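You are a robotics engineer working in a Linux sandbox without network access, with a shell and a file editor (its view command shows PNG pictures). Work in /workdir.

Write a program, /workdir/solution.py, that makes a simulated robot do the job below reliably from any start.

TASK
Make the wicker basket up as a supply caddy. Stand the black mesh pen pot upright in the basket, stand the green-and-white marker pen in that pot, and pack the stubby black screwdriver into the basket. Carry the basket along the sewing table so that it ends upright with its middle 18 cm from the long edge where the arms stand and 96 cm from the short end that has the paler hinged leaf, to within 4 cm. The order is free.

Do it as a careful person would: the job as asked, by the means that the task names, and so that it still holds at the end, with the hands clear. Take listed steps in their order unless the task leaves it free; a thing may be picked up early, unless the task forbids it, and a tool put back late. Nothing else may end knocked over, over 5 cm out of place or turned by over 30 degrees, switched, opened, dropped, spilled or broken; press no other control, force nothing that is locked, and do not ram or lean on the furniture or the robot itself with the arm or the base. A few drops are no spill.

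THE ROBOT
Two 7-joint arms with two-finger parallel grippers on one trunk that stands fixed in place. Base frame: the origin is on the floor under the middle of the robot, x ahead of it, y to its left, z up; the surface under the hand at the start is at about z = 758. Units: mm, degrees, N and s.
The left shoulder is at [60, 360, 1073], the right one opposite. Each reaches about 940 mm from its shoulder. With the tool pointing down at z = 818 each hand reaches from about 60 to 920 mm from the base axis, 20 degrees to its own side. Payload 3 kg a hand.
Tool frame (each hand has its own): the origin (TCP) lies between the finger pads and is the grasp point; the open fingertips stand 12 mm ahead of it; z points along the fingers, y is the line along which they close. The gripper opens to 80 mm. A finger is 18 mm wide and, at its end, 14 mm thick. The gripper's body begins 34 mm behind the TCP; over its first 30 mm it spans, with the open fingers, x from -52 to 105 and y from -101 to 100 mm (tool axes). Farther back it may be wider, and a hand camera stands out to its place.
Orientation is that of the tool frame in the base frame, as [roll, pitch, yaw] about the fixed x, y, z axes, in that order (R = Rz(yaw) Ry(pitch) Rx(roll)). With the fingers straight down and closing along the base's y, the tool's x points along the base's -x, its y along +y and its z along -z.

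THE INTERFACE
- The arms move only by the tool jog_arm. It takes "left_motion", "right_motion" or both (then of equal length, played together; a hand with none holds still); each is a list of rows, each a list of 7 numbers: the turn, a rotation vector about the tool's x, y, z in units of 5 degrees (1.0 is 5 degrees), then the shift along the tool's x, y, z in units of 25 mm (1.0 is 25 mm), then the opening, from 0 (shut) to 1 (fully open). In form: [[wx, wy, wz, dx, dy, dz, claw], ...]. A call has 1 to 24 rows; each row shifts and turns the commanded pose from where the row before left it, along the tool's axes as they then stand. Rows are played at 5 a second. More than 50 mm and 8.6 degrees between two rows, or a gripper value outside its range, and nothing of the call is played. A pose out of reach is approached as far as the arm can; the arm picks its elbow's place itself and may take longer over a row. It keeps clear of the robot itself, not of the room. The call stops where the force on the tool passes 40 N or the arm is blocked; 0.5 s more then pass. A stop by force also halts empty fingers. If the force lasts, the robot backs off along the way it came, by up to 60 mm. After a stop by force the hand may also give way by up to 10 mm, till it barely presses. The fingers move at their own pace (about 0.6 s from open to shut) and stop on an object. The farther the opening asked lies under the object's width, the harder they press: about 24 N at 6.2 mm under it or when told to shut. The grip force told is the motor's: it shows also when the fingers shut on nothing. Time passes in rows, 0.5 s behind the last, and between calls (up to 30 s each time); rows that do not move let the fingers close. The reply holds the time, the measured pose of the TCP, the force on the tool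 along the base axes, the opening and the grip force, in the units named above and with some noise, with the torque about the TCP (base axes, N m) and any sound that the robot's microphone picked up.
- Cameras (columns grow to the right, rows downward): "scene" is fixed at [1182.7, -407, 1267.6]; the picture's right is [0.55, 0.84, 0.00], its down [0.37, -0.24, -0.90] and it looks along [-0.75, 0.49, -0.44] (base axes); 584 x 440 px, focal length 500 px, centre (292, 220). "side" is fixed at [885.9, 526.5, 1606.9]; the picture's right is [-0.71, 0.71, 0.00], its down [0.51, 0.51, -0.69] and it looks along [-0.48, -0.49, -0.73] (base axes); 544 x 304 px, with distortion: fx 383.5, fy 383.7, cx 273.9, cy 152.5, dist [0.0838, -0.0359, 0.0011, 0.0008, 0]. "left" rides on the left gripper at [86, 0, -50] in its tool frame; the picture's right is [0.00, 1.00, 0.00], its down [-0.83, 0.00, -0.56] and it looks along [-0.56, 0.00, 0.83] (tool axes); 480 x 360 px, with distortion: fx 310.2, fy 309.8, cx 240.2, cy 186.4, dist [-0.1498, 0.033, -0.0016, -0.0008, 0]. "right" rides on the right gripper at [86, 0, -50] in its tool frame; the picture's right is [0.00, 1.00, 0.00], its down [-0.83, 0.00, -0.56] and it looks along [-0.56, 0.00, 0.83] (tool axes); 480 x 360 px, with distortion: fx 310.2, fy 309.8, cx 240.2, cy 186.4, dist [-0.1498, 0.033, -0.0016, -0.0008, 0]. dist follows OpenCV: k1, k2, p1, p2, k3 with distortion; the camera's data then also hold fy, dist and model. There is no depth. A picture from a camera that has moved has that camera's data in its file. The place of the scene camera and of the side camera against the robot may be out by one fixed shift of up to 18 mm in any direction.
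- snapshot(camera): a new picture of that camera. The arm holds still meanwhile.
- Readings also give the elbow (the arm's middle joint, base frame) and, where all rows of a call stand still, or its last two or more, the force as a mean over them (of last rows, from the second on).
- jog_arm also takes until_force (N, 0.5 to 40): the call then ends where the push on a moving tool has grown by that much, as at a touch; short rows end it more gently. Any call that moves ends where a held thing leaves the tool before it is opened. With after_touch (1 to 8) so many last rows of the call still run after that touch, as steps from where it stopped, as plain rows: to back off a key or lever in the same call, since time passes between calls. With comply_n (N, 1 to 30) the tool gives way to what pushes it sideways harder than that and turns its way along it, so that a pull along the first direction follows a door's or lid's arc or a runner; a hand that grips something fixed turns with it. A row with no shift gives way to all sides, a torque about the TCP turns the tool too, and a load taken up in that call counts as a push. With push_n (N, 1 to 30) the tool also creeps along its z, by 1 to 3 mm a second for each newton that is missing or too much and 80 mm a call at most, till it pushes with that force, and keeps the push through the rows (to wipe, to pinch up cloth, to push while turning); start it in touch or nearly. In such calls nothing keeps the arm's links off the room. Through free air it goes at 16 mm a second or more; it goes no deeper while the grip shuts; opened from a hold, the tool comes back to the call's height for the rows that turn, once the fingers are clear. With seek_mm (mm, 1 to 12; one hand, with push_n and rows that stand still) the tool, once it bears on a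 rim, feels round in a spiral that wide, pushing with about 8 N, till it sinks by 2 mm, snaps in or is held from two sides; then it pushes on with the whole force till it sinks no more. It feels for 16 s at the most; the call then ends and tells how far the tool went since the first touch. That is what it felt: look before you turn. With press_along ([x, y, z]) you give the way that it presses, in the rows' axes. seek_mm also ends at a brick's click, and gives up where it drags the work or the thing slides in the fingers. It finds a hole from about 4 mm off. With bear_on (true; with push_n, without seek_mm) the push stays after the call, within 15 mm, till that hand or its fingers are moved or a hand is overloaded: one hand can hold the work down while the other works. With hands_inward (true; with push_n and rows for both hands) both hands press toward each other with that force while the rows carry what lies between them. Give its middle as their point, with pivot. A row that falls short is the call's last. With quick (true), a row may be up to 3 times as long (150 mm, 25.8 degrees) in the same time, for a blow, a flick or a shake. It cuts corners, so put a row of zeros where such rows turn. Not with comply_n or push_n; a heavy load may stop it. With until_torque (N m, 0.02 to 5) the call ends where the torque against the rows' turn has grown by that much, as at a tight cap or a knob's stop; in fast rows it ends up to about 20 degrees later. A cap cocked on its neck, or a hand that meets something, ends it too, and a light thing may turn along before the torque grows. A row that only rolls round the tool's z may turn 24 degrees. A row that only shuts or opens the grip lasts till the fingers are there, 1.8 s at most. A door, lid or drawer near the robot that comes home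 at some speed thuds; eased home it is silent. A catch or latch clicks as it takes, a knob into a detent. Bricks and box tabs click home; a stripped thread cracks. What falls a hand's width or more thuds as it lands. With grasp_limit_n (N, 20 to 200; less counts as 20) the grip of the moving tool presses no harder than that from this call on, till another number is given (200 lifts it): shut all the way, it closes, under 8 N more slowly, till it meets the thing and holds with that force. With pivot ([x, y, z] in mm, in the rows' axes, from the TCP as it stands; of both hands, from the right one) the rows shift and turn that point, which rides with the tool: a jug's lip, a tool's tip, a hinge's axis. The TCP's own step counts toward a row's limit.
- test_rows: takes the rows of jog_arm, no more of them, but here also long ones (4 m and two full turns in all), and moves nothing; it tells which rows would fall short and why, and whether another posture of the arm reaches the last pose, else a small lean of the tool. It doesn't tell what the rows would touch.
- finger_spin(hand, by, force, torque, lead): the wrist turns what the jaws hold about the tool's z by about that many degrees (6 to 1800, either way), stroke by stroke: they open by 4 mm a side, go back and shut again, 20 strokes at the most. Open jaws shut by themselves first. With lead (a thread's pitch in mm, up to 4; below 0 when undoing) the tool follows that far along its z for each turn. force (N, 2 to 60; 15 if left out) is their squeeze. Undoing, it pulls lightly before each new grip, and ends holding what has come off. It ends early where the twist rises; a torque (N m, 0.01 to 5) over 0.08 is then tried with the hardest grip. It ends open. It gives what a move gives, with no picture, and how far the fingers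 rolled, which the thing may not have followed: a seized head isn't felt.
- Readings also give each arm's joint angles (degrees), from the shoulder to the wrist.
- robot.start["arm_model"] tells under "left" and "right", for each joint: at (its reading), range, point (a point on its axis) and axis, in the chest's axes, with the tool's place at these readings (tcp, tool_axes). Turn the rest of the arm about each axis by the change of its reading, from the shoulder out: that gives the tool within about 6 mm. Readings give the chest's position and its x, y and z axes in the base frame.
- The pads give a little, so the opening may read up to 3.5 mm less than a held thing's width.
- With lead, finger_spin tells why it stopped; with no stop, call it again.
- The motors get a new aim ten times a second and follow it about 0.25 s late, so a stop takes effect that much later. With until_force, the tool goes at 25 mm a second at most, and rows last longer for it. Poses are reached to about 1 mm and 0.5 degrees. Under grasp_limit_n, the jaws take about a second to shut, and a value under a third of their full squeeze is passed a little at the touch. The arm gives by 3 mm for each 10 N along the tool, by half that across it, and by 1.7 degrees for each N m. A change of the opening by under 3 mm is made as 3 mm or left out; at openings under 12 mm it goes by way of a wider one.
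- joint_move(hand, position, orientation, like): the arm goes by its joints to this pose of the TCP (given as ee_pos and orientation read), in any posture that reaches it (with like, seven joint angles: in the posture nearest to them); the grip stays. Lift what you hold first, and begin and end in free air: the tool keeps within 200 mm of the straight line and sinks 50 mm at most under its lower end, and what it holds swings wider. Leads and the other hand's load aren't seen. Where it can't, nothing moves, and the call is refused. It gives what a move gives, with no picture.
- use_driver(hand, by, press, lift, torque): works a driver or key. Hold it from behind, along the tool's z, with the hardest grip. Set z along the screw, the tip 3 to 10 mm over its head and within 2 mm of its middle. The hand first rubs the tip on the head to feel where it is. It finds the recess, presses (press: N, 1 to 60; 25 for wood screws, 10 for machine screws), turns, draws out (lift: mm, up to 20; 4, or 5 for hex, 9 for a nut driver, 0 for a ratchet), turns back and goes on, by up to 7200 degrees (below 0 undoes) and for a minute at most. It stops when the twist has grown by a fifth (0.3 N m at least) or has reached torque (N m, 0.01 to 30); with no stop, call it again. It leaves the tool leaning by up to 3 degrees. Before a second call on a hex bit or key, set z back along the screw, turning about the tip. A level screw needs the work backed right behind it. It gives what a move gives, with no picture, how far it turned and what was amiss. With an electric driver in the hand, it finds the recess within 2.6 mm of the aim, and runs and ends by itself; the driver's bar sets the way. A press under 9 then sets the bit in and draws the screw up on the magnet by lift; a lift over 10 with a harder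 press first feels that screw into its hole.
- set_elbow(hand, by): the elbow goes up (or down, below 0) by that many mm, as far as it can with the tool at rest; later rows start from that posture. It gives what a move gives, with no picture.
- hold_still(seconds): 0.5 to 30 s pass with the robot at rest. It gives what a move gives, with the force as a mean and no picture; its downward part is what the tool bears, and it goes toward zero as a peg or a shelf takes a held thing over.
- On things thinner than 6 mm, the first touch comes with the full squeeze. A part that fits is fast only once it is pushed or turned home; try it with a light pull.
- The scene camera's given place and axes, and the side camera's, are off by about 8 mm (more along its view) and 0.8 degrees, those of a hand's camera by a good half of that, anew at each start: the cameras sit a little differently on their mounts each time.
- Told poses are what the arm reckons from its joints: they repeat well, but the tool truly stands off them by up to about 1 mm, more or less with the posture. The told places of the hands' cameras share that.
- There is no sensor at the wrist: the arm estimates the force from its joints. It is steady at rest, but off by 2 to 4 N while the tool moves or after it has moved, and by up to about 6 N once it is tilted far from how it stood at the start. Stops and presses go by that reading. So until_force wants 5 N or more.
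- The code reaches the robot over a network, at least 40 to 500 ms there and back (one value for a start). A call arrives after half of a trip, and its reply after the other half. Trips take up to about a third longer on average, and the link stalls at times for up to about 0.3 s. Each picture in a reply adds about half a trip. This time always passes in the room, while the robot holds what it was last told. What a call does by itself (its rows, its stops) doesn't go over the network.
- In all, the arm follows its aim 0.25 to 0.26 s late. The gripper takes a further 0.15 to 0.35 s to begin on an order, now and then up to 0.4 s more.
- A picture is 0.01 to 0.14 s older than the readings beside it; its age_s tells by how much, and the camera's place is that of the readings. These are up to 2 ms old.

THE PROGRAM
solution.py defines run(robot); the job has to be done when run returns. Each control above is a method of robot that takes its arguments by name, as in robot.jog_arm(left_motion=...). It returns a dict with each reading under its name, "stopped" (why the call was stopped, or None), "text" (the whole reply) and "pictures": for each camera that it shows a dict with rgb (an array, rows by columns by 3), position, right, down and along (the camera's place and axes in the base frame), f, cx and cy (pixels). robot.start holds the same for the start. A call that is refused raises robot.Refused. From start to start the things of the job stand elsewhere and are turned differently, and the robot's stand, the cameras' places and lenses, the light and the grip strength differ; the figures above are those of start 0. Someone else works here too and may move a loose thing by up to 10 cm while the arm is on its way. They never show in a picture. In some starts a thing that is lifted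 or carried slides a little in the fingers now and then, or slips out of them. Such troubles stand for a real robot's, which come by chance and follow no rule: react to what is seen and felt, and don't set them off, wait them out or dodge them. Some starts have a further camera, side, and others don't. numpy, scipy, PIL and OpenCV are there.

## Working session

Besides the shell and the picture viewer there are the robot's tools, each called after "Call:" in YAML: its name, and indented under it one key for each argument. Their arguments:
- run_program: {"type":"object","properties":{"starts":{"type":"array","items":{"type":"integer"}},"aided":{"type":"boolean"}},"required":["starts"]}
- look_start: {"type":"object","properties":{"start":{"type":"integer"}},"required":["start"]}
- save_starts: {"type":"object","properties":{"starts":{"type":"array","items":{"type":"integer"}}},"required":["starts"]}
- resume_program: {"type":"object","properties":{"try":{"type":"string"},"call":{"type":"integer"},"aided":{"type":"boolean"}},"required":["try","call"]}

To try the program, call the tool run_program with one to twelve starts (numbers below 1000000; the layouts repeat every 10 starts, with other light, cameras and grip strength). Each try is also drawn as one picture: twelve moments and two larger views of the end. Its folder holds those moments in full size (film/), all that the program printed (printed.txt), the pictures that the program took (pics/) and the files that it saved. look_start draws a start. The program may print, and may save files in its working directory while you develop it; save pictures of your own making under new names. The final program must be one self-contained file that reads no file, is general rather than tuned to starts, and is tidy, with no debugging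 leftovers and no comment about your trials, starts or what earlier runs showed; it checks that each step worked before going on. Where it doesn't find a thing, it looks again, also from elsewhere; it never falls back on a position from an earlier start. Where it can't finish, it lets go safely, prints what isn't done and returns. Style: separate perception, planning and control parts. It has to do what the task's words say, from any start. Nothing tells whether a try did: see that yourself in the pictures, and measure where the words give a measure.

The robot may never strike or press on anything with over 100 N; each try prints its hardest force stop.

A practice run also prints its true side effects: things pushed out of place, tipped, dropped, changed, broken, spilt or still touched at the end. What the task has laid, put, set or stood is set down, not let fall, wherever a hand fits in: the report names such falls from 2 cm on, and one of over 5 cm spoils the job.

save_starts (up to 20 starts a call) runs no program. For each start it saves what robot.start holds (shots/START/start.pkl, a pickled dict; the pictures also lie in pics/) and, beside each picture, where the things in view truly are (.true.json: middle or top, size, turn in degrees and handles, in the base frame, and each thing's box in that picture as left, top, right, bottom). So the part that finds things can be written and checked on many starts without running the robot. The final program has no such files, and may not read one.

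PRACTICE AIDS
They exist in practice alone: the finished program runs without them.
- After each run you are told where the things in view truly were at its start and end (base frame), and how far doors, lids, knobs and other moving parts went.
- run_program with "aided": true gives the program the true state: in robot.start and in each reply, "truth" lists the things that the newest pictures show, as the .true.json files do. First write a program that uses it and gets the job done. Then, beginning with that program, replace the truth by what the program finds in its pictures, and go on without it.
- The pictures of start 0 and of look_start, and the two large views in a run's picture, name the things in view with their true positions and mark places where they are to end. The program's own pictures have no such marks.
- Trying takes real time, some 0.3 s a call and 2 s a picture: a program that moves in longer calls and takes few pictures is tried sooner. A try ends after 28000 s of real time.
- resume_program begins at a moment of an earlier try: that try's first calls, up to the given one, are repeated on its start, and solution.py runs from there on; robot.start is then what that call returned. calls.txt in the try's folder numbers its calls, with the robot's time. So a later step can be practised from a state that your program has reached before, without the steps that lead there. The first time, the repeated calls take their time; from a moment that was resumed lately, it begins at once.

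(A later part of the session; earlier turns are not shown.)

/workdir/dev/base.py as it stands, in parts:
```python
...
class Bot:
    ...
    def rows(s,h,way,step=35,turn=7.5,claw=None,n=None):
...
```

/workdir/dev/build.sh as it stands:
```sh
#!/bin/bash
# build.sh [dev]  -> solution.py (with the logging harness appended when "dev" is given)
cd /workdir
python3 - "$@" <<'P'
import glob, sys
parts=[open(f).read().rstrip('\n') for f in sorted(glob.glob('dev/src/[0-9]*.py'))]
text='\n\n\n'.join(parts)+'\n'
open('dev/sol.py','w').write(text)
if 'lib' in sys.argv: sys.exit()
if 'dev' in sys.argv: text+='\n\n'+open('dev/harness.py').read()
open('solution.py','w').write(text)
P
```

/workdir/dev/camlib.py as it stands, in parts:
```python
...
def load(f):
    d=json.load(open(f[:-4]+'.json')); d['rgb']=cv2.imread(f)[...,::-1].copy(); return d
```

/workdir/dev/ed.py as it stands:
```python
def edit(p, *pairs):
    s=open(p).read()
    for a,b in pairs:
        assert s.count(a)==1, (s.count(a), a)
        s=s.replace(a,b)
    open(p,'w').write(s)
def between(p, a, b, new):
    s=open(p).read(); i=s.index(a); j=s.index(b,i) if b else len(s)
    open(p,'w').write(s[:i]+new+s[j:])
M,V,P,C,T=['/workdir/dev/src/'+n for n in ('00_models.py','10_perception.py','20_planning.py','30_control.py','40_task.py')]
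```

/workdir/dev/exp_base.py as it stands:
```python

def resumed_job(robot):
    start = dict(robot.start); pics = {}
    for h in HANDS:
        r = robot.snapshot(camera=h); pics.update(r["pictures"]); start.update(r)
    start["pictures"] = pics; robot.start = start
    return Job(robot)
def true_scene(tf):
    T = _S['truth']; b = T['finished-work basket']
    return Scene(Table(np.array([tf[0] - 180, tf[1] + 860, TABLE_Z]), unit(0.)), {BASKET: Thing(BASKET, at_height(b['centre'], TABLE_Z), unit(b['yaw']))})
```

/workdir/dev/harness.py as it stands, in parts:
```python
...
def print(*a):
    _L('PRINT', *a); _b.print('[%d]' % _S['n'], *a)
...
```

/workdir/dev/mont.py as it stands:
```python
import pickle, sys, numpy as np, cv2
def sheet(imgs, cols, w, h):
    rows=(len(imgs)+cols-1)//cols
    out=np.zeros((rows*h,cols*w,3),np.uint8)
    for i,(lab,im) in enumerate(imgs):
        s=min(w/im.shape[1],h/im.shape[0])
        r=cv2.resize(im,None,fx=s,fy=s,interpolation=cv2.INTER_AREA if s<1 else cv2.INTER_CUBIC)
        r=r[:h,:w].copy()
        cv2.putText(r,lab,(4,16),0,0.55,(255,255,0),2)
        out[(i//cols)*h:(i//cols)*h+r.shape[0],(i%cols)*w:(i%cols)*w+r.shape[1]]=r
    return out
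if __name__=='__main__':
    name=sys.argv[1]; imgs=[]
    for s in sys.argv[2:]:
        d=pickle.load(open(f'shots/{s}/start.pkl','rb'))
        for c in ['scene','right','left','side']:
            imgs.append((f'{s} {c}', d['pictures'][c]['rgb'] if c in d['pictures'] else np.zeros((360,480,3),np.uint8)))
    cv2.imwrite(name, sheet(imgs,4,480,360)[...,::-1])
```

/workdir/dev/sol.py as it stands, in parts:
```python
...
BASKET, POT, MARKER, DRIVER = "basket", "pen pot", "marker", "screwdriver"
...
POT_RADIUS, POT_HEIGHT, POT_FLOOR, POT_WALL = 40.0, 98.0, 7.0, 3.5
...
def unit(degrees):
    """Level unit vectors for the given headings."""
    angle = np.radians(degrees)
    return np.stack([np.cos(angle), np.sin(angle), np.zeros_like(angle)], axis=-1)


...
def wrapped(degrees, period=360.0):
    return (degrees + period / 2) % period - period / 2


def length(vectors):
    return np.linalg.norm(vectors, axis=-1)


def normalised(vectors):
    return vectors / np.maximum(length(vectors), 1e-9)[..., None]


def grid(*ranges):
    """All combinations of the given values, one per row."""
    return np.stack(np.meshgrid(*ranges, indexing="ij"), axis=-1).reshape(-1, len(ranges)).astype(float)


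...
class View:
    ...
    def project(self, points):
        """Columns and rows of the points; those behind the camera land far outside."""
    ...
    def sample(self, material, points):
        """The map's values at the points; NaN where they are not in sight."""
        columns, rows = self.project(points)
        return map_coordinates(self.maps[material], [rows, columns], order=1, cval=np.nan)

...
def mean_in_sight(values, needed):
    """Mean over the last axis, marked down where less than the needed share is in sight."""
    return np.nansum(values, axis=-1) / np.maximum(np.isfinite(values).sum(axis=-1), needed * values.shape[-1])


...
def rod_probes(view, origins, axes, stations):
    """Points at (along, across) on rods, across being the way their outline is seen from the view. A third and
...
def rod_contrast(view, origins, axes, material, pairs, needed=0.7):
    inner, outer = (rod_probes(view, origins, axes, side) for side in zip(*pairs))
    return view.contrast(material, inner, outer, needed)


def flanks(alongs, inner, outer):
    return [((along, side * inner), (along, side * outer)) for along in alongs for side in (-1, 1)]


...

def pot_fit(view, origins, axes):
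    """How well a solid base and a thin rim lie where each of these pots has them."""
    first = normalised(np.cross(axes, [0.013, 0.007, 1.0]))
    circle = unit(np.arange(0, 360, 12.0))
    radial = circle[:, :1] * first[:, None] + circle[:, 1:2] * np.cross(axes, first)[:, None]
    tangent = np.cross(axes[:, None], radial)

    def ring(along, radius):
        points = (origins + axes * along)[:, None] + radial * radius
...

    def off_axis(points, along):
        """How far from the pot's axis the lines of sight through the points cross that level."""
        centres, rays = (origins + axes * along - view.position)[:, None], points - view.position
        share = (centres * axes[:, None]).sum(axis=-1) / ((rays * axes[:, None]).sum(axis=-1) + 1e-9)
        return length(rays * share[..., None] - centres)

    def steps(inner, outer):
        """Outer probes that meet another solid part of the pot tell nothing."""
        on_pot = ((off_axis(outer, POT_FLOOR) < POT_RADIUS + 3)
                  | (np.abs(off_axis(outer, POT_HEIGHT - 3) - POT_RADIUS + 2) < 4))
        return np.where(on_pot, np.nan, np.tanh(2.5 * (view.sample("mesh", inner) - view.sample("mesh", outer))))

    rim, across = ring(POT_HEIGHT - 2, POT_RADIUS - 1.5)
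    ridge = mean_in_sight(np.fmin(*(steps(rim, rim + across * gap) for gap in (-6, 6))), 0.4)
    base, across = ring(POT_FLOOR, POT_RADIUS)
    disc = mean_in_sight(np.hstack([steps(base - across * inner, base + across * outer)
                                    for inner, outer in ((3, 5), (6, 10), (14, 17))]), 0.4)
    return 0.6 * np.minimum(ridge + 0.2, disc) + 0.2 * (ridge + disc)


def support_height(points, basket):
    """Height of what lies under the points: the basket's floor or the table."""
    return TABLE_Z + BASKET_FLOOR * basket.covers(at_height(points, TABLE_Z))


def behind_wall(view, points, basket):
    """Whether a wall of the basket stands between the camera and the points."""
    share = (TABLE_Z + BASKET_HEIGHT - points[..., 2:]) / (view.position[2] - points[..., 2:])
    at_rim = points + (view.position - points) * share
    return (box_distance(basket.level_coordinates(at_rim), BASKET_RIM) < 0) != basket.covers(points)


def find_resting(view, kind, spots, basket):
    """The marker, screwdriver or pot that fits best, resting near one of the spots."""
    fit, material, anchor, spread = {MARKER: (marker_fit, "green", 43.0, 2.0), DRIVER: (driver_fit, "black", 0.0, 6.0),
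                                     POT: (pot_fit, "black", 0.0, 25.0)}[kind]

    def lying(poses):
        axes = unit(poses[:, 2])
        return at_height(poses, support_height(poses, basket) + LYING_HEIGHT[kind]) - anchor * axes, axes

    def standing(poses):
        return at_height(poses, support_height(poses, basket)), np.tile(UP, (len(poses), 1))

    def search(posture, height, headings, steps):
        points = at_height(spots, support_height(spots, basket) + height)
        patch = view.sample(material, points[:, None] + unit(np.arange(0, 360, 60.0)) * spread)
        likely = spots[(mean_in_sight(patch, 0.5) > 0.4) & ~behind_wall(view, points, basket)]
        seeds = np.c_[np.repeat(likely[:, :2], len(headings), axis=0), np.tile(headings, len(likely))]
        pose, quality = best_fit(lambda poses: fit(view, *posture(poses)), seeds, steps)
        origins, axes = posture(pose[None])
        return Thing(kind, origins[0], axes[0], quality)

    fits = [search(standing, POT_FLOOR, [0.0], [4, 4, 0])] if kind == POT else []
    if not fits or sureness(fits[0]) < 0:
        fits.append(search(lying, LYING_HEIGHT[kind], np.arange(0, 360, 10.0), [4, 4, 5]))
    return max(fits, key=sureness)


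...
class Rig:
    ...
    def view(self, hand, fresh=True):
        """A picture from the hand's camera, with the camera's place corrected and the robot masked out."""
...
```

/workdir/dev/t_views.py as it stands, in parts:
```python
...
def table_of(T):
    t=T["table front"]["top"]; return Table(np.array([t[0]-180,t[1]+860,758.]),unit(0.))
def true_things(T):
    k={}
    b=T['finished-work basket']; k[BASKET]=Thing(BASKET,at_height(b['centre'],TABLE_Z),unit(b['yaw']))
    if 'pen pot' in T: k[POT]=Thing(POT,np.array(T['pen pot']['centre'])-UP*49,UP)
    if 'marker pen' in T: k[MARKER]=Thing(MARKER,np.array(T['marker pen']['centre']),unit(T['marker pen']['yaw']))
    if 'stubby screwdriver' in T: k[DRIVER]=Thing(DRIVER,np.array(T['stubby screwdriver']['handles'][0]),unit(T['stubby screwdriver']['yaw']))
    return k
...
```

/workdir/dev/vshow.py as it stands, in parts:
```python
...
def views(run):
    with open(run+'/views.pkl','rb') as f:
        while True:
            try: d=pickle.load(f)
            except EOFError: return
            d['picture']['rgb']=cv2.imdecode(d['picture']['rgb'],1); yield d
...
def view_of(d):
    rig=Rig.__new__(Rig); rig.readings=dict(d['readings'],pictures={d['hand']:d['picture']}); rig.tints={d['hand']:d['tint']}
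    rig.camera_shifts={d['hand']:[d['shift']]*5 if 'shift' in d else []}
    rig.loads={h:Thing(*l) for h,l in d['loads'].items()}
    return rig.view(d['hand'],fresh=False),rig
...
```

```bash
cd /workdir; python3 dev/t_views.py p mesh,black,wood 022_start42:13,14,21,22; cat dev/t_potset.py; cat dev/vshow.py
```

```text
_start42 13 look_at 0.41 [-49.  -8.  49.] along 49.0 hd 8
_start42 14 look_at 0.40 [-51.  -9.  49.] along 49.0 hd 9
_start42 21 look_at 0.35 [-49.  -4.  49.] along 49.0 hd 6
_start42 22 look_at 0.38 [-50.5 -12.   49. ] along 49.0 hd 11
from t_views import *
import sol, importlib
from multiprocessing import Pool
S=pickle.load(open('/workdir/dev/potset.pkl','rb'))
def one(i):
    a,d=S[i]; v,_=view_of(d); c=d['c']
    if a=='true':
        f=find_near(v,POT,c,70,d['tab'],d['k']); return a,d['lying'],d['name'],f.score,f.upright,length((f.origin+49*f.axis-c)),heading_of(f.axis)
    spots=d['tab'].spots(9); f=find_resting(v,POT,spots[length((spots-c)[:,:2])>130],d['k'][BASKET]); return a,d['lying'],d['name'],f.score,f.upright,f.origin[:2],0
if __name__=='__main__':
    R=Pool(2).map(one,range(len(S)),chunksize=4)
    np.set_printoptions(precision=2)
    for lying in (False,True):
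        r=sorted([x for x in R if x[0]=='true' and x[1]==lying],key=lambda x:x[3]); print('lying' if lying else 'upright',len(r),np.percentile([x[3] for x in r],[0,10,25,50,90]),'err',np.percentile([x[5] for x in r],[50,90,100]))
        for x in r[:4]+[x for x in r[4:] if x[5]>8 or x[4]==lying]: print('   ',x[2],'%.2f'%x[3],x[4],'%.0f'%x[5])
    print('headings',[int(x[6]) for x in R if x[0]=='true' and x[1]])
    for x in sorted([x for x in R if x[0]=='false'],key=lambda x:-x[3])[:6]: print('false',x[2],'%.2f'%x[3],x[4],x[5].round())
import sys, pickle
sys.path.insert(0,'/workdir/dev')
from sol import *
from mont import sheet
def views(run):
    with open(run+'/views.pkl','rb') as f:
        while True:
            try: d=pickle.load(f)
            except EOFError: return
            d['picture']['rgb']=cv2.imdecode(d['picture']['rgb'],1); yield d
class _R: pass
def view_of(d):
    rig=Rig.__new__(Rig); rig.readings=dict(d['readings'],pictures={d['hand']:d['picture']}); rig.tints={d['hand']:d['tint']}
    rig.camera_shifts={d['hand']:[d['shift']]*5 if 'shift' in d else []}
    rig.loads={h:Thing(*l) for h,l in d['loads'].items()}
    return rig.view(d['hand'],fresh=False),rig
NAMES={BASKET:'finished-work basket',POT:'pen pot',MARKER:'marker pen',DRIVER:'stubby screwdriver'}
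if __name__=='__main__':
    out=[]
    for a in sys.argv[1:]:
        run,ids=a.split(':'); ids=[int(i) for i in ids.split(',')] if ids else None
        import glob; run=glob.glob('/workdir/runs/'+run)[0]
        for d in views(run):
            if ids is None or d['id'] in ids:
                v,_=view_of(d); im=d['picture']['rgb'].copy(); m=np.isnan(v.maps['wood']); im[m]=im[m]*0.7+[60,0,0]
                out.append((f"{run.split('start')[-1]} v{d['id']} c{d['call']} {d['hand']} {d['caller']}",im[...,::-1]))
    cv2.imwrite('/workdir/dev/m.png',sheet(out,4 if len(out)>6 else 3,480,360))
```

View /workdir/dev/m.png

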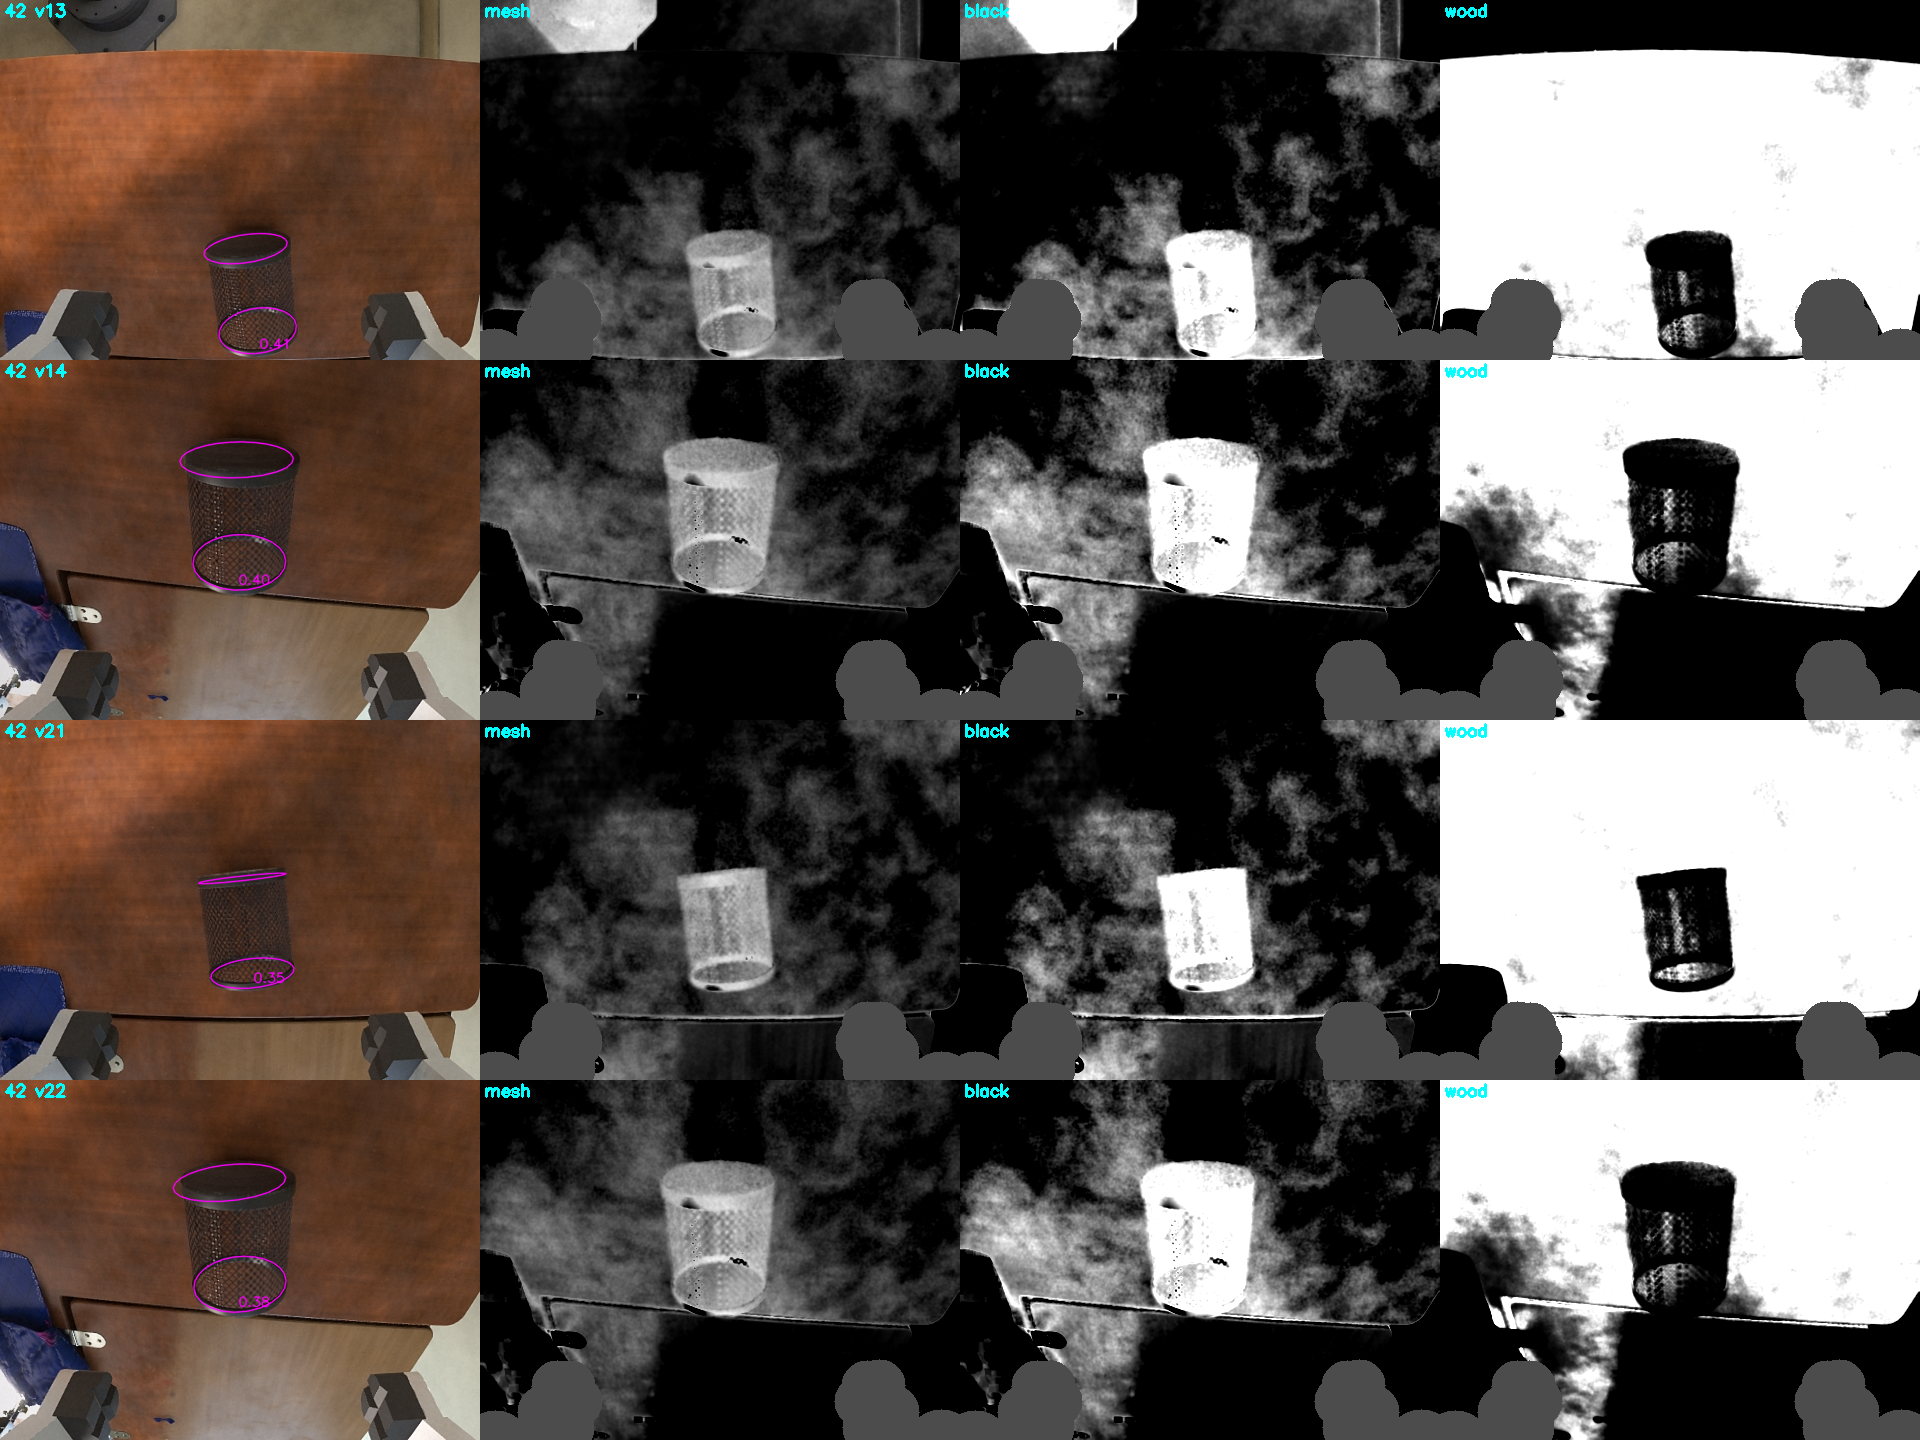

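```bash
cd /workdir; cat > dev/mk_potset.py <<'E'
from t_views import *
import random
random.seed(1); S=[]
for run in sorted(glob.glob('/workdir/runs/0[12]*')):
    try: V=list(views(run))
    except Exception as e: continue
    for d in V:
        T=d['truth']
        if 'shift' not in d or 'pen pot' not in T or 'finished-work basket' not in T or 'table front' not in T or d['loads']: continue
        p=T['pen pot']; c=np.array(p['centre'],float); k=true_things(T); ground=support_height(c,k[BASKET])
        lying=c[2]<ground+44
        if c[2]>ground+52: continue
        v,_=view_of(d); col,row=v.project(c); dist=length(c-v.position)
        d.update(c=c,lying=lying,tab=table_of(T),k={BASKET:k[BASKET]},name=run[14:].replace('start','')+':%d'%d['id'],dist=dist)
        seen=40<col<440 and 30<row<320 and np.isfinite(v.sample('wood',c[None])[0]) and (not behind_wall(v,c[None],k[BASKET])[0]) and dist<520
        if seen and (lying or random.random()<0.2): S.append(('true',d))
        if d['caller'] in('look_at','surveys','<listcomp>') and random.random()<0.15: S.append(('false',d))
print(sum(a=='true' and d['lying'] for a,d in S),sum(a=='true' and not d['lying'] for a,d in S),sum(a=='false' for a,d in S))
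pickle.dump(S,open('/workdir/dev/potset.pkl','wb'))
E
cd dev; OMP_NUM_THREADS=1 python3 mk_potset.py; time OMP_NUM_THREADS=1 python3 t_potset.py; cat exp.sh; python3 - <<'E'
import pickle
S=pickle.load(open('potset.pkl','rb'))
print([d['truth']['pen pot'] for a,d in S if d['lying']][0])
E
```

```text
135 124 97
upright 124 [0.48 0.65 0.7  0.76 0.87] err [ 1.58  3.52 16.62]
    011_10:20 0.48 True 4
    019_34:34 0.49 True 2
    019_36:26 0.50 True 2
    011_18:19 0.60 True 3
    016_16:2 0.70 True 17
lying 135 [0.3  0.37 0.49 0.61 0.74] err [ 2.62  5.69 76.03]
    021_23:12 0.30 False 76
    021_23:13 0.30 True 13
    018_31:23 0.33 False 5
    022_42:21 0.35 False 1
    021_24:22 0.41 False 10
    021_24:24 0.44 False 52
    021_24:29 0.44 False 9
headings [68, 68, -111, 69, 68, 68, 66, 68, 68, 67, 66, 69, 70, 67, 68, 68, 68, 5, 5, 4, 5, 3, 4, 5, 5, 4, 5, 3, 4, 6, 5, 4, 5, 5, -81, -80, -82, -80, 93, -85, -85, -85, 90, 89, -88, -78, -77, -78, 40, 40, 41, 40, -10, -9, -10, -5, 91, 86, 89, 89, 90, 89, 88, 88, 87, 86, 42, 42, 41, 41, -120, -120, -119, -119, 17, 20, 20, -149, -151, -149, -150, 73, 72, 74, 73, 90, 0, 89, -90, 88, 90, 90, -48, -40, -112, -45, -42, 63, -121, -118, -118, 24, -151, -152, -151, 24, -149, -149, -149, 25, -149, -149, -148, 25, -149, -149, -150, 26, -148, -148, -148, 25, -149, 8, 8, 7, 1, 5, 7, 6, 10, 5, 6, 5, 9]
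false 010_6:3 0.47 False [844. 190.]
false 010_0:22 0.46 False [867. -57.]
false 021_24:60 0.43 False [ 866. -114.]
false 011_18:5 0.43 False [948. -43.]
false 021_24:66 0.43 False [ 866. -114.]
false 015_16:20 0.42 False [848. 164.]
#!/bin/bash
# exp.sh FILE: solution.py = library + experiment (defines run) + harness
cd /workdir; dev/build.sh lib; (cat dev/sol.py; cat dev/exp_base.py; cat $1; cat dev/harness.py) > solution.py
{'name': 'pen pot', 'centre': [586.0, 542.0, 798.0], 'size': [80.0, 80.0, 98.0], 'yaw': 158.0, 'tilt': 90, 'foot_top_z': [747.0, 849.0]}
real	1m42.035s
user	2m41.278s
sys	0m37.403s
```

```bash
cd /workdir/dev; cp -r src src_bak_c; cat > /tmp/e.py <<'E'
from ed import *
edit(V,
('''def support_height(points, basket):''','''def lying_pot_fit(view, origins, axes):
    """The same for lying pots, whose mesh is seen doubled and so gives them an outline too."""
    sides = flanks(np.arange(-42, 43, 12), POT_RADIUS - 7, POT_RADIUS + 5)
    ends = [[((way * 45, across, bulge), (way * 55, across, bulge)) for across, bulge in unit(np.arange(45, 136, 15))[:, :2] * POT_RADIUS]
            for way in (-1, 1)]
    outline = [np.tanh(2 * rod_contrast(view, origins + axes * POT_HEIGHT / 2, axes, "black", pairs, 0.5))
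               for pairs in (sides[::2], sides[1::2], *ends)]
    return 0.6 * pot_fit(view, origins, axes) + 0.2 * (np.min(outline, axis=0) + np.mean(outline, axis=0))


def support_height(points, basket):'''),
('''    fit, material, anchor, spread = {MARKER: (marker_fit, "green", 43.0, 2.0), DRIVER: (driver_fit, "black", 0.0, 6.0),
                                     POT: (pot_fit, "black", 0.0, 25.0)}[kind]
''','''    lying_fit, material, anchor, spread = {MARKER: (marker_fit, "green", 43.0, 2.0), DRIVER: (driver_fit, "black", 0.0, 6.0),
                                           POT: (lying_pot_fit, "black", 0.0, 25.0)}[kind]
'''),
('def search(posture, height','def search(fit, posture, height'),
('search(standing, POT_FLOOR','search(pot_fit, standing, POT_FLOOR'),
('search(lying, LYING','search(lying_fit, lying, LYING'))
E
PYTHONPATH=. python3 /tmp/e.py; ./build.sh lib; cat >> t_potset.py <<'E'
    bad=[(x[2],int(x[6]),S[i][1]['truth']['pen pot']['yaw'],round(x[3],2)) for i,x in enumerate(R) if x[0]=='true' and x[1]]
    pickle.dump(R,open('/tmp/R.pkl','wb'))
E
sed -i "s/^    print('headings'.*//; s/r\[:4\]+\[x for x in r\[4:\]/r[:10]+[x for x in r[10:]/" t_potset.py; OMP_NUM_THREADS=1 python3 t_potset.py
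```

```text
upright 124 [0.48 0.65 0.7  0.76 0.87] err [ 1.58  3.52 16.62]
    011_10:20 0.48 True 4
    019_34:34 0.49 True 2
    019_36:26 0.50 True 2
    011_18:19 0.60 True 3
    022_40:18 0.61 True 2
    022_49:24 0.62 True 3
    022_47:25 0.62 True 3
    011_11:33 0.62 True 1
    011_14:51 0.63 True 3
    011_14:55 0.63 True 1
    016_16:2 0.70 True 17
lying 135 [0.28 0.38 0.42 0.5  0.6 ] err [ 4.   12.6  60.91]
    020_35:14 0.28 False 13
    021_24:22 0.30 False 25
    021_23:12 0.30 False 19
    021_24:24 0.33 True 18
    022_42:13 0.34 False 2
    014_16:1 0.34 False 15
    015_16:1 0.34 False 15
    018_31:18 0.35 False 13
    022_42:22 0.36 False 20
    018_31:12 0.36 False 15
    022_42:38 0.37 False 17
    022_42:14 0.37 False 9
    018_31:20 0.40 False 61
    020_38:19 0.40 False 12
    020_38:26 0.40 False 11
    015_16:13 0.40 False 9
    021_24:30 0.41 False 10
    020_37:15 0.41 False 9
    020_37:19 0.41 False 13
    011_16:17 0.42 False 10
    021_23:13 0.42 False 10
    020_37:17 0.42 False 30
    021_24:27 0.43 False 18
    022_42:33 0.45 False 9
    022_42:19 0.50 False 8
false 010_6:4 0.42 False [ 814. -315.]
false 022_40:4 0.42 False [ 870. -326.]
false 022_43:4 0.41 False [ 861. -371.]
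false 015_16:42 0.41 False [ 818. -306.]
false 022_46:4 0.41 False [ 815. -313.]
false 014_16:4 0.40 False [ 818. -306.]
```

```bash
cd /workdir/dev; cat > /tmp/t.py <<'E'
import sys; sys.path.insert(0,'/workdir/dev')
from t_views import *
S=pickle.load(open('/workdir/dev/potset.pkl','rb')); out=[]
for a,d in S:
    if a=='true' and d['name'] in ('022_42:13','022_42:14','020_35:14','021_24:22','014_16:1','018_31:18','020_38:19','020_37:15','021_23:12','018_31:12','021_24:24','018_31:23'):
        v,_=view_of(d); ax=unit(d['truth']['pen pot']['yaw']-90.)[None]; c=d['c'][None]
        sides = flanks(np.arange(-42, 43, 12), POT_RADIUS - 7, POT_RADIUS + 5)
        ends = [[((way * 45, across, bulge), (way * 55, across, bulge)) for across, bulge in unit(np.arange(45, 136, 15))[:, :2] * POT_RADIUS] for way in (-1, 1)]
        im=d['picture']['rgb'].copy(); im=np.clip(im*1.6,0,255).astype(np.uint8)
        for pairs in (sides,*ends):
            for side,col in zip(zip(*pairs),((0,255,0),(255,0,0))):
                for x,y in zip(*v.project(rod_probes(v,c,ax,side)[0])): cv2.circle(im,(int(x),int(y)),1,col,-1)
        print(d['name'],[round(float(rod_contrast(v,c,ax,'black',p,0.5)[0]),2) for p in (sides[::2],sides[1::2],*ends)])
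        out.append((d['name'],im[...,::-1]))
cv2.imwrite('/workdir/dev/m.png',sheet(out,4,480,360))
E
python3 /tmp/t.py
```

```text
014_16:1 [0.46, 0.88, -0.14, -0.11]
018_31:12 [0.79, 0.6, -0.71, -0.01]
018_31:18 [0.94, 0.57, -0.66, 0.01]
018_31:23 [0.65, 0.99, 0.0, -0.47]
020_35:14 [0.48, 0.72, -0.66, 0.0]
020_37:15 [0.64, 0.72, -0.34, 0.0]
020_38:19 [0.6, 0.72, -0.31, 0.08]
021_23:12 [0.82, 0.72, -0.0, -0.69]
021_24:22 [0.21, 0.33, -0.19, 0.03]
021_24:24 [0.0, 0.15, -0.22, -0.07]
022_42:13 [0.65, 0.51, 0.03, 0.05]
022_42:14 [0.67, 0.49, 0.02, -0.11]
```

View /workdir/dev/m.png

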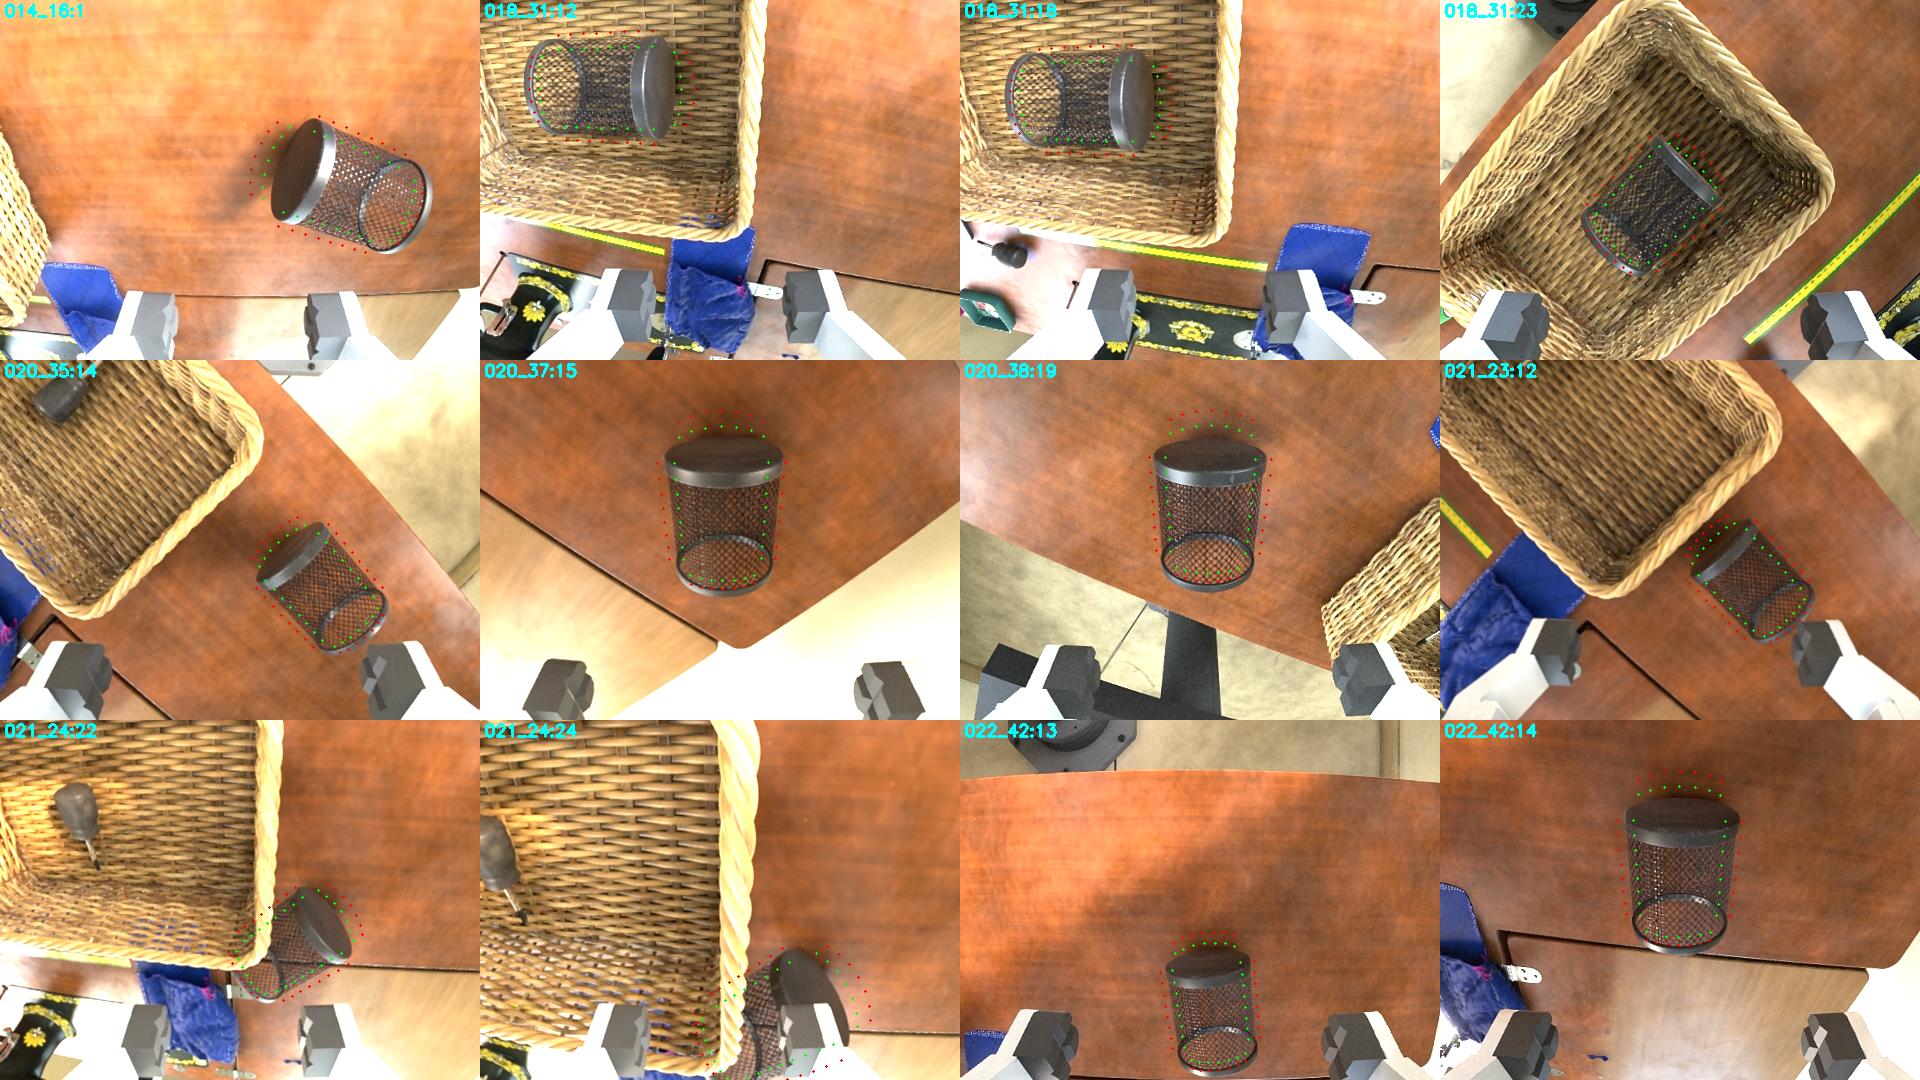

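```bash
cd /workdir/dev; cat > /tmp/e.py <<'E'
from ed import *
between(V,'    sides = flanks(np.arange(-42','def support_height','''    sides = flanks(np.arange(7, POT_HEIGHT, 12), POT_RADIUS - 7, POT_RADIUS + 5)
    end = [((7.5, *spot), (16, *spot)) for spot in unit(np.arange(45, 136, 15))[:, :2] * POT_RADIUS]
    outline = np.tanh(2 * np.array([rod_contrast(view, *place, "black", pairs, 0.5) for *place, pairs in (
        (origins, axes, sides[::2]), (origins, axes, sides[1::2]),
        (origins + axes * 10, -axes, end), (origins + axes * (POT_HEIGHT - 10), axes, end))]))
    return 0.6 * pot_fit(view, origins, axes) + 0.2 * (outline.min(axis=0) + outline.mean(axis=0))


''')
E
PYTHONPATH=. python3 /tmp/e.py; grep -n -A14 'def lying_pot_fit' src/10_perception.py;  ./build.sh lib; OMP_NUM_THREADS=1 python3 t_potset.py | tail -24
```

```text
269:def lying_pot_fit(view, origins, axes):
270-    """The same for lying pots, whose mesh is seen doubled and so gives them an outline too."""
271-    sides = flanks(np.arange(7, POT_HEIGHT, 12), POT_RADIUS - 7, POT_RADIUS + 5)
272-    end = [((7.5, *spot), (16, *spot)) for spot in unit(np.arange(45, 136, 15))[:, :2] * POT_RADIUS]
273-    outline = np.tanh(2 * np.array([rod_contrast(view, *place, "black", pairs, 0.5) for *place, pairs in (
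274-        (origins, axes, sides[::2]), (origins, axes, sides[1::2]),
275-        (origins + axes * 10, -axes, end), (origins + axes * (POT_HEIGHT - 10), axes, end))]))
276-    return 0.6 * pot_fit(view, origins, axes) + 0.2 * (outline.min(axis=0) + outline.mean(axis=0))
277-
278-
279-def support_height(points, basket):
280-    """Height of what lies under the points: the basket's floor or the table."""
281-    return TABLE_Z + BASKET_FLOOR * basket.covers(at_height(points, TABLE_Z))
282-
283-
    022_40:18 0.61 True 2
    022_49:24 0.62 True 3
    022_47:25 0.62 True 3
    011_11:33 0.62 True 1
    011_14:51 0.63 True 3
    011_14:55 0.63 True 1
    016_16:2 0.70 True 17
lying 135 [0.33 0.46 0.49 0.54 0.7 ] err [ 3.12  5.61 18.09]
    021_24:24 0.33 True 18
    021_24:22 0.37 False 6
    020_33:15 0.39 False 2
    020_38:16 0.41 False 9
    020_37:16 0.42 False 9
    021_24:28 0.42 False 2
    022_42:13 0.42 False 4
    020_37:17 0.43 False 5
    022_42:16 0.43 False 5
    015_16:13 0.44 False 3
false 010_6:4 0.41 False [ 811. -316.]
false 022_40:4 0.40 False [ 865. -317.]
false 022_43:4 0.40 False [ 860. -372.]
false 022_46:4 0.40 False [ 812. -313.]
false 014_16:4 0.39 False [ 814. -308.]
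false 015_16:42 0.39 False [ 812. -306.]
```

```bash
cd /workdir/dev; cat > /tmp/t.py <<'E'
import sys; sys.path.insert(0,'/workdir/dev')
from t_views import *
S=pickle.load(open('/workdir/dev/potset.pkl','rb')); out=[]; rows=[]
for a,d in S:
    if a=='true' and d['lying']:
        v,_=view_of(d); ax=unit(d['truth']['pen pot']['yaw']-90.); c=d['c']
        v.maps['other']=np.clip(1-v.maps['wood']-v.maps['wicker'],0,1)
        sides = flanks(np.arange(7, POT_HEIGHT, 12), POT_RADIUS - 7, POT_RADIUS + 5)
        end = [((7.5, *spot), (16, *spot)) for spot in unit(np.arange(45, 136, 15))[:, :2] * POT_RADIUS]
        sh=grid(np.arange(-6,7,2),np.arange(-6,7,2),[0]); best=None
        for s in (1,-1):
            axes=np.tile(ax*s,(len(sh),1)); origins=c+sh-axes*49; f=pot_fit(v,origins,axes); i=f.argmax()
            if best is None or f[i]>best[0]: best=f[i],origins[i:i+1],axes[i:i+1]
        f,origins,axes=best
        r=[f]+[rod_contrast(v,*place,m,pairs,0.5)[0] for m in ('black','other') for *place,pairs in ((origins, axes, sides[::2]), (origins, axes, sides[1::2]),(origins + axes * 10, -axes, end), (origins + axes * (POT_HEIGHT - 10), axes, end))]
        rows.append(r)
        if d['name'] in ('022_42:13','022_42:14','020_33:15','020_38:16','020_37:16','021_24:28','020_37:17','015_16:13'):
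            print(d['name'],np.round(r,2).tolist())
            im=d['picture']['rgb'].copy(); im=np.clip(im*1.6,0,255).astype(np.uint8)
            for *place,pairs in ((origins, axes, sides),(origins + axes * 10, -axes, end), (origins + axes * (POT_HEIGHT - 10), axes, end)):
              for side,col in zip(zip(*pairs),((0,255,0),(255,0,0))):
                for x,y in zip(*v.project(rod_probes(v,*place,side)[0])): cv2.circle(im,(int(x),int(y)),1,col,-1)
            out.append((d['name'],im[...,::-1]))
np.set_printoptions(precision=2); print(np.percentile(rows,[5,25,50,75],axis=0))
cv2.imwrite('/workdir/dev/m.png',sheet(out,4,480,360))
E
python3 /tmp/t.py
```

```text
015_16:13 [0.56, 0.63, 0.69, 0.0, -0.14, 0.29, 0.81, 0.0, -0.68]
020_33:15 [0.5, 0.67, 0.89, -0.08, 0.0, 0.58, 0.81, 0.0, 0.0]
020_37:16 [0.56, 0.62, 0.54, 0.0, -0.53, 0.62, 0.33, 0.0, -0.75]
020_37:17 [0.6, 0.22, 0.61, 0.0, -0.1, 0.29, 0.47, 0.0, -0.05]
020_38:16 [0.69, 0.65, 0.76, 0.01, -0.33, 0.41, 0.65, 0.0, -0.22]
021_24:28 [0.62, 0.53, 0.55, -0.1, 0.06, 0.57, 0.78, 0.0, 0.0]
022_42:13 [0.39, 0.65, 0.51, 0.09, 0.26, 0.93, 0.93, 0.03, -0.06]
022_42:14 [0.38, 0.68, 0.53, 0.02, 0.28, 0.9, 0.94, 0.0, -0.05]
[[ 0.32  0.47  0.36 -0.   -0.41  0.27  0.25  0.   -0.67]
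 [ 0.48  0.59  0.62  0.   -0.02  0.43  0.49  0.   -0.05]
 [ 0.6   0.66  0.69  0.09  0.13  0.52  0.6   0.    0.  ]
 [ 0.69  0.74  0.75  0.52  0.62  0.71  0.76  0.4   0.68]]
```

View /workdir/dev/m.png

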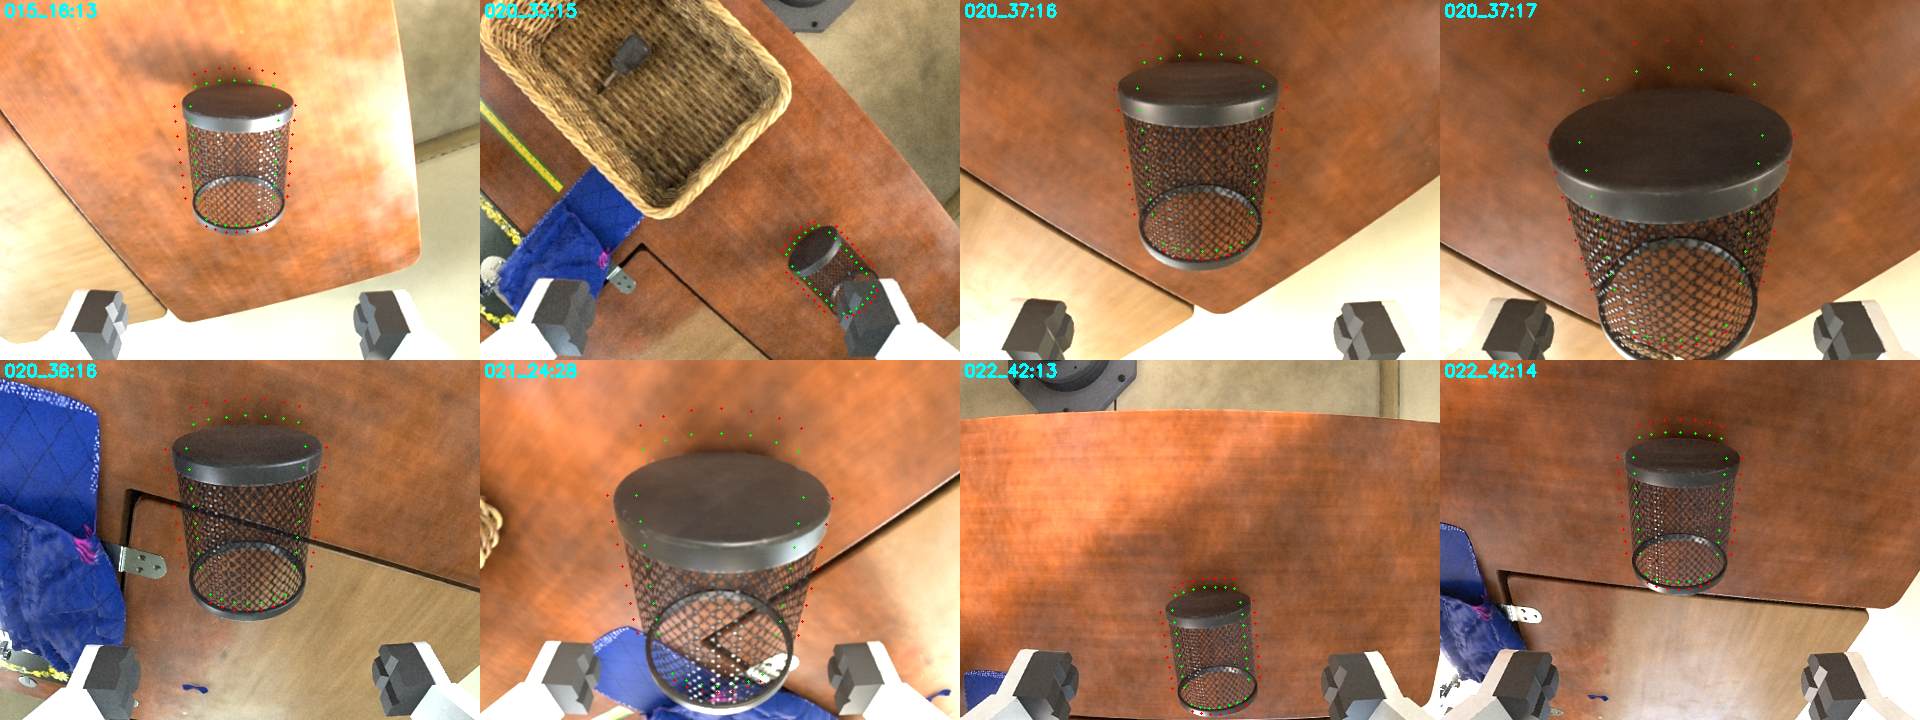

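```bash
cd /workdir/dev; cat > /tmp/e.py <<'E'
from ed import *
between(V,'def pot_fit(view','    def off_axis','''def pot_ring(view, origins, axes, along, radius):
    """Points on a ring round each of these pots, and the way outward from the ring as the view sees it."""
    first = normalised(np.cross(axes, [0.013, 0.007, 1.0]))
    circle = unit(np.arange(0, 360, 12.0))
    radial = circle[:, :1] * first[:, None] + circle[:, 1:2] * np.cross(axes, first)[:, None]
    points = (origins + axes * along)[:, None] + radial * radius
    outward = normalised(np.cross(np.cross(axes[:, None], radial), points - view.position))
    return points, outward * np.sign((outward * radial).sum(axis=-1, keepdims=True))


def pot_fit(view, origins, axes):
    """How well a solid base and a thin rim lie where each of these pots has them."""
''')
edit(V,('rim, across = ring(','rim, across = pot_ring(view, origins, axes, '),('base, across = ring(','base, across = pot_ring(view, origins, axes, '))
between(V,'    sides = flanks(np.arange(7, POT','def support_height','''    def end(along, way):
        ring, outward = pot_ring(view, origins, axes, along, POT_RADIUS)
        steps = view.sample("black", ring - 3 * outward) - view.sample("black", ring + 5 * outward)
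        return mean_in_sight(np.where(way * (outward * axes[:, None]).sum(axis=-1) > 0.4, steps, np.nan), 0.12)

    pairs = flanks(np.arange(7, POT_HEIGHT, 12), POT_RADIUS - 7, POT_RADIUS + 5)
    sides = [rod_contrast(view, origins, axes, "black", pairs[side::2], 0.5) for side in (0, 1)]
    outline = np.tanh(2 * np.array([*sides, end(1, -1), end(POT_HEIGHT - 1, 1)]))
    return 0.6 * pot_fit(view, origins, axes) + 0.2 * (outline.min(axis=0) + outline.mean(axis=0))


''')
E
PYTHONPATH=. python3 /tmp/e.py; ./build.sh lib; OMP_NUM_THREADS=1 python3 t_potset.py | tail -18
```

```text
    016_16:2 0.70 True 17
lying 135 [0.37 0.54 0.59 0.67 0.77] err [2.21 4.33 8.61]
    021_24:24 0.37 False 9
    020_33:15 0.44 False 1
    021_24:21 0.45 False 3
    021_23:12 0.45 False 3
    021_24:22 0.46 False 5
    022_42:16 0.46 False 3
    022_42:13 0.47 False 2
    018_31:20 0.47 False 1
    018_31:14 0.49 False 3
    020_37:17 0.50 False 2
false 022_43:4 0.42 False [ 756. -368.]
false 016_16:11 0.39 True [ 674. -508.]
false 022_40:4 0.39 False [ 862. -316.]
false 011_13:4 0.38 False [ 855. -374.]
false 018_36:10 0.38 True [ 750. -312.]
false 020_33:30 0.38 False [ 872. -340.]
```

```bash
cd /workdir/dev; cat >> t_potset.py <<'E'
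    print('42:',[round(x[3],2) for x in R if x[0]=='true' and x[2].startswith('022_42') and x[1]])
    flips={}
    for i,x in enumerate(R):
        if x[0]=='true' and x[1]: flips.setdefault((x[2].split(':')[0],round(S[i][1]['truth']['pen pot']['yaw']/10)),[]).append(int(abs(wrapped(x[6]-S[i][1]['truth']['pen pot']['yaw']+90))>90))
    print({k:''.join(map(str,v)) for k,v in flips.items()})
E
sed -i 's/return 0.6 \* pot_fit(view, origins, axes) + 0.2 \* (outline.min(axis=0) + outline.mean(axis=0))/return 0.5 * pot_fit(view, origins, axes) + 0.25 * (outline.min(axis=0) + outline.mean(axis=0))/; s/outline = np.tanh(2 \*/outline = np.tanh(2.5 */' src/10_perception.py; ./build.sh lib; OMP_NUM_THREADS=1 python3 t_potset.py | tail -19
```

```text
lying 135 [0.43 0.56 0.65 0.72 0.82] err [ 2.29  4.41 28.35]
    020_33:15 0.43 False 1
    021_24:24 0.44 False 9
    021_24:21 0.48 False 3
    018_31:20 0.48 False 28
    018_31:14 0.48 False 23
    020_37:17 0.48 False 2
    018_31:13 0.52 False 1
    021_24:22 0.52 False 5
    018_39:39 0.53 False 1
    022_42:16 0.53 False 4
false 022_43:4 0.52 False [ 756. -368.]
false 022_40:4 0.49 False [ 862. -316.]
false 011_13:4 0.48 False [ 856. -372.]
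false 022_46:4 0.47 False [ 808. -322.]
false 010_6:4 0.47 False [ 808. -327.]
false 014_16:4 0.46 False [ 812. -319.]
42: [0.54, 0.64, 0.64, 0.53, 0.62, 0.72, 0.64, 0.61, 0.62, 0.73, 0.65, 0.62]
{('011_16', 16): '0', ('013_16', 16): '01000', ('014_16', 16): '0000', ('015_16', 16): '0000000', ('015_16', -8): '11111111111111111', ('018_31', -17): '1111', ('018_31', -18): '0111', ('018_31', 0): '100', ('018_39', -17): '111', ('018_39', 13): '0000', ('018_39', 8): '000', ('018_39', -10): '1', ('020_33', 18): '000000', ('020_35', 0): '1111', ('020_37', -5): '1111', ('020_37', 15): '1111', ('020_38', -7): '111', ('020_38', 12): '1111', ('020_38', -2): '1111', ('021_23', 18): '1000000', ('021_24', -13): '11111', ('021_24', 15): '0111', ('021_24', 12): '1111111111111111111111', ('022_42', 10): '000000000000'}
```

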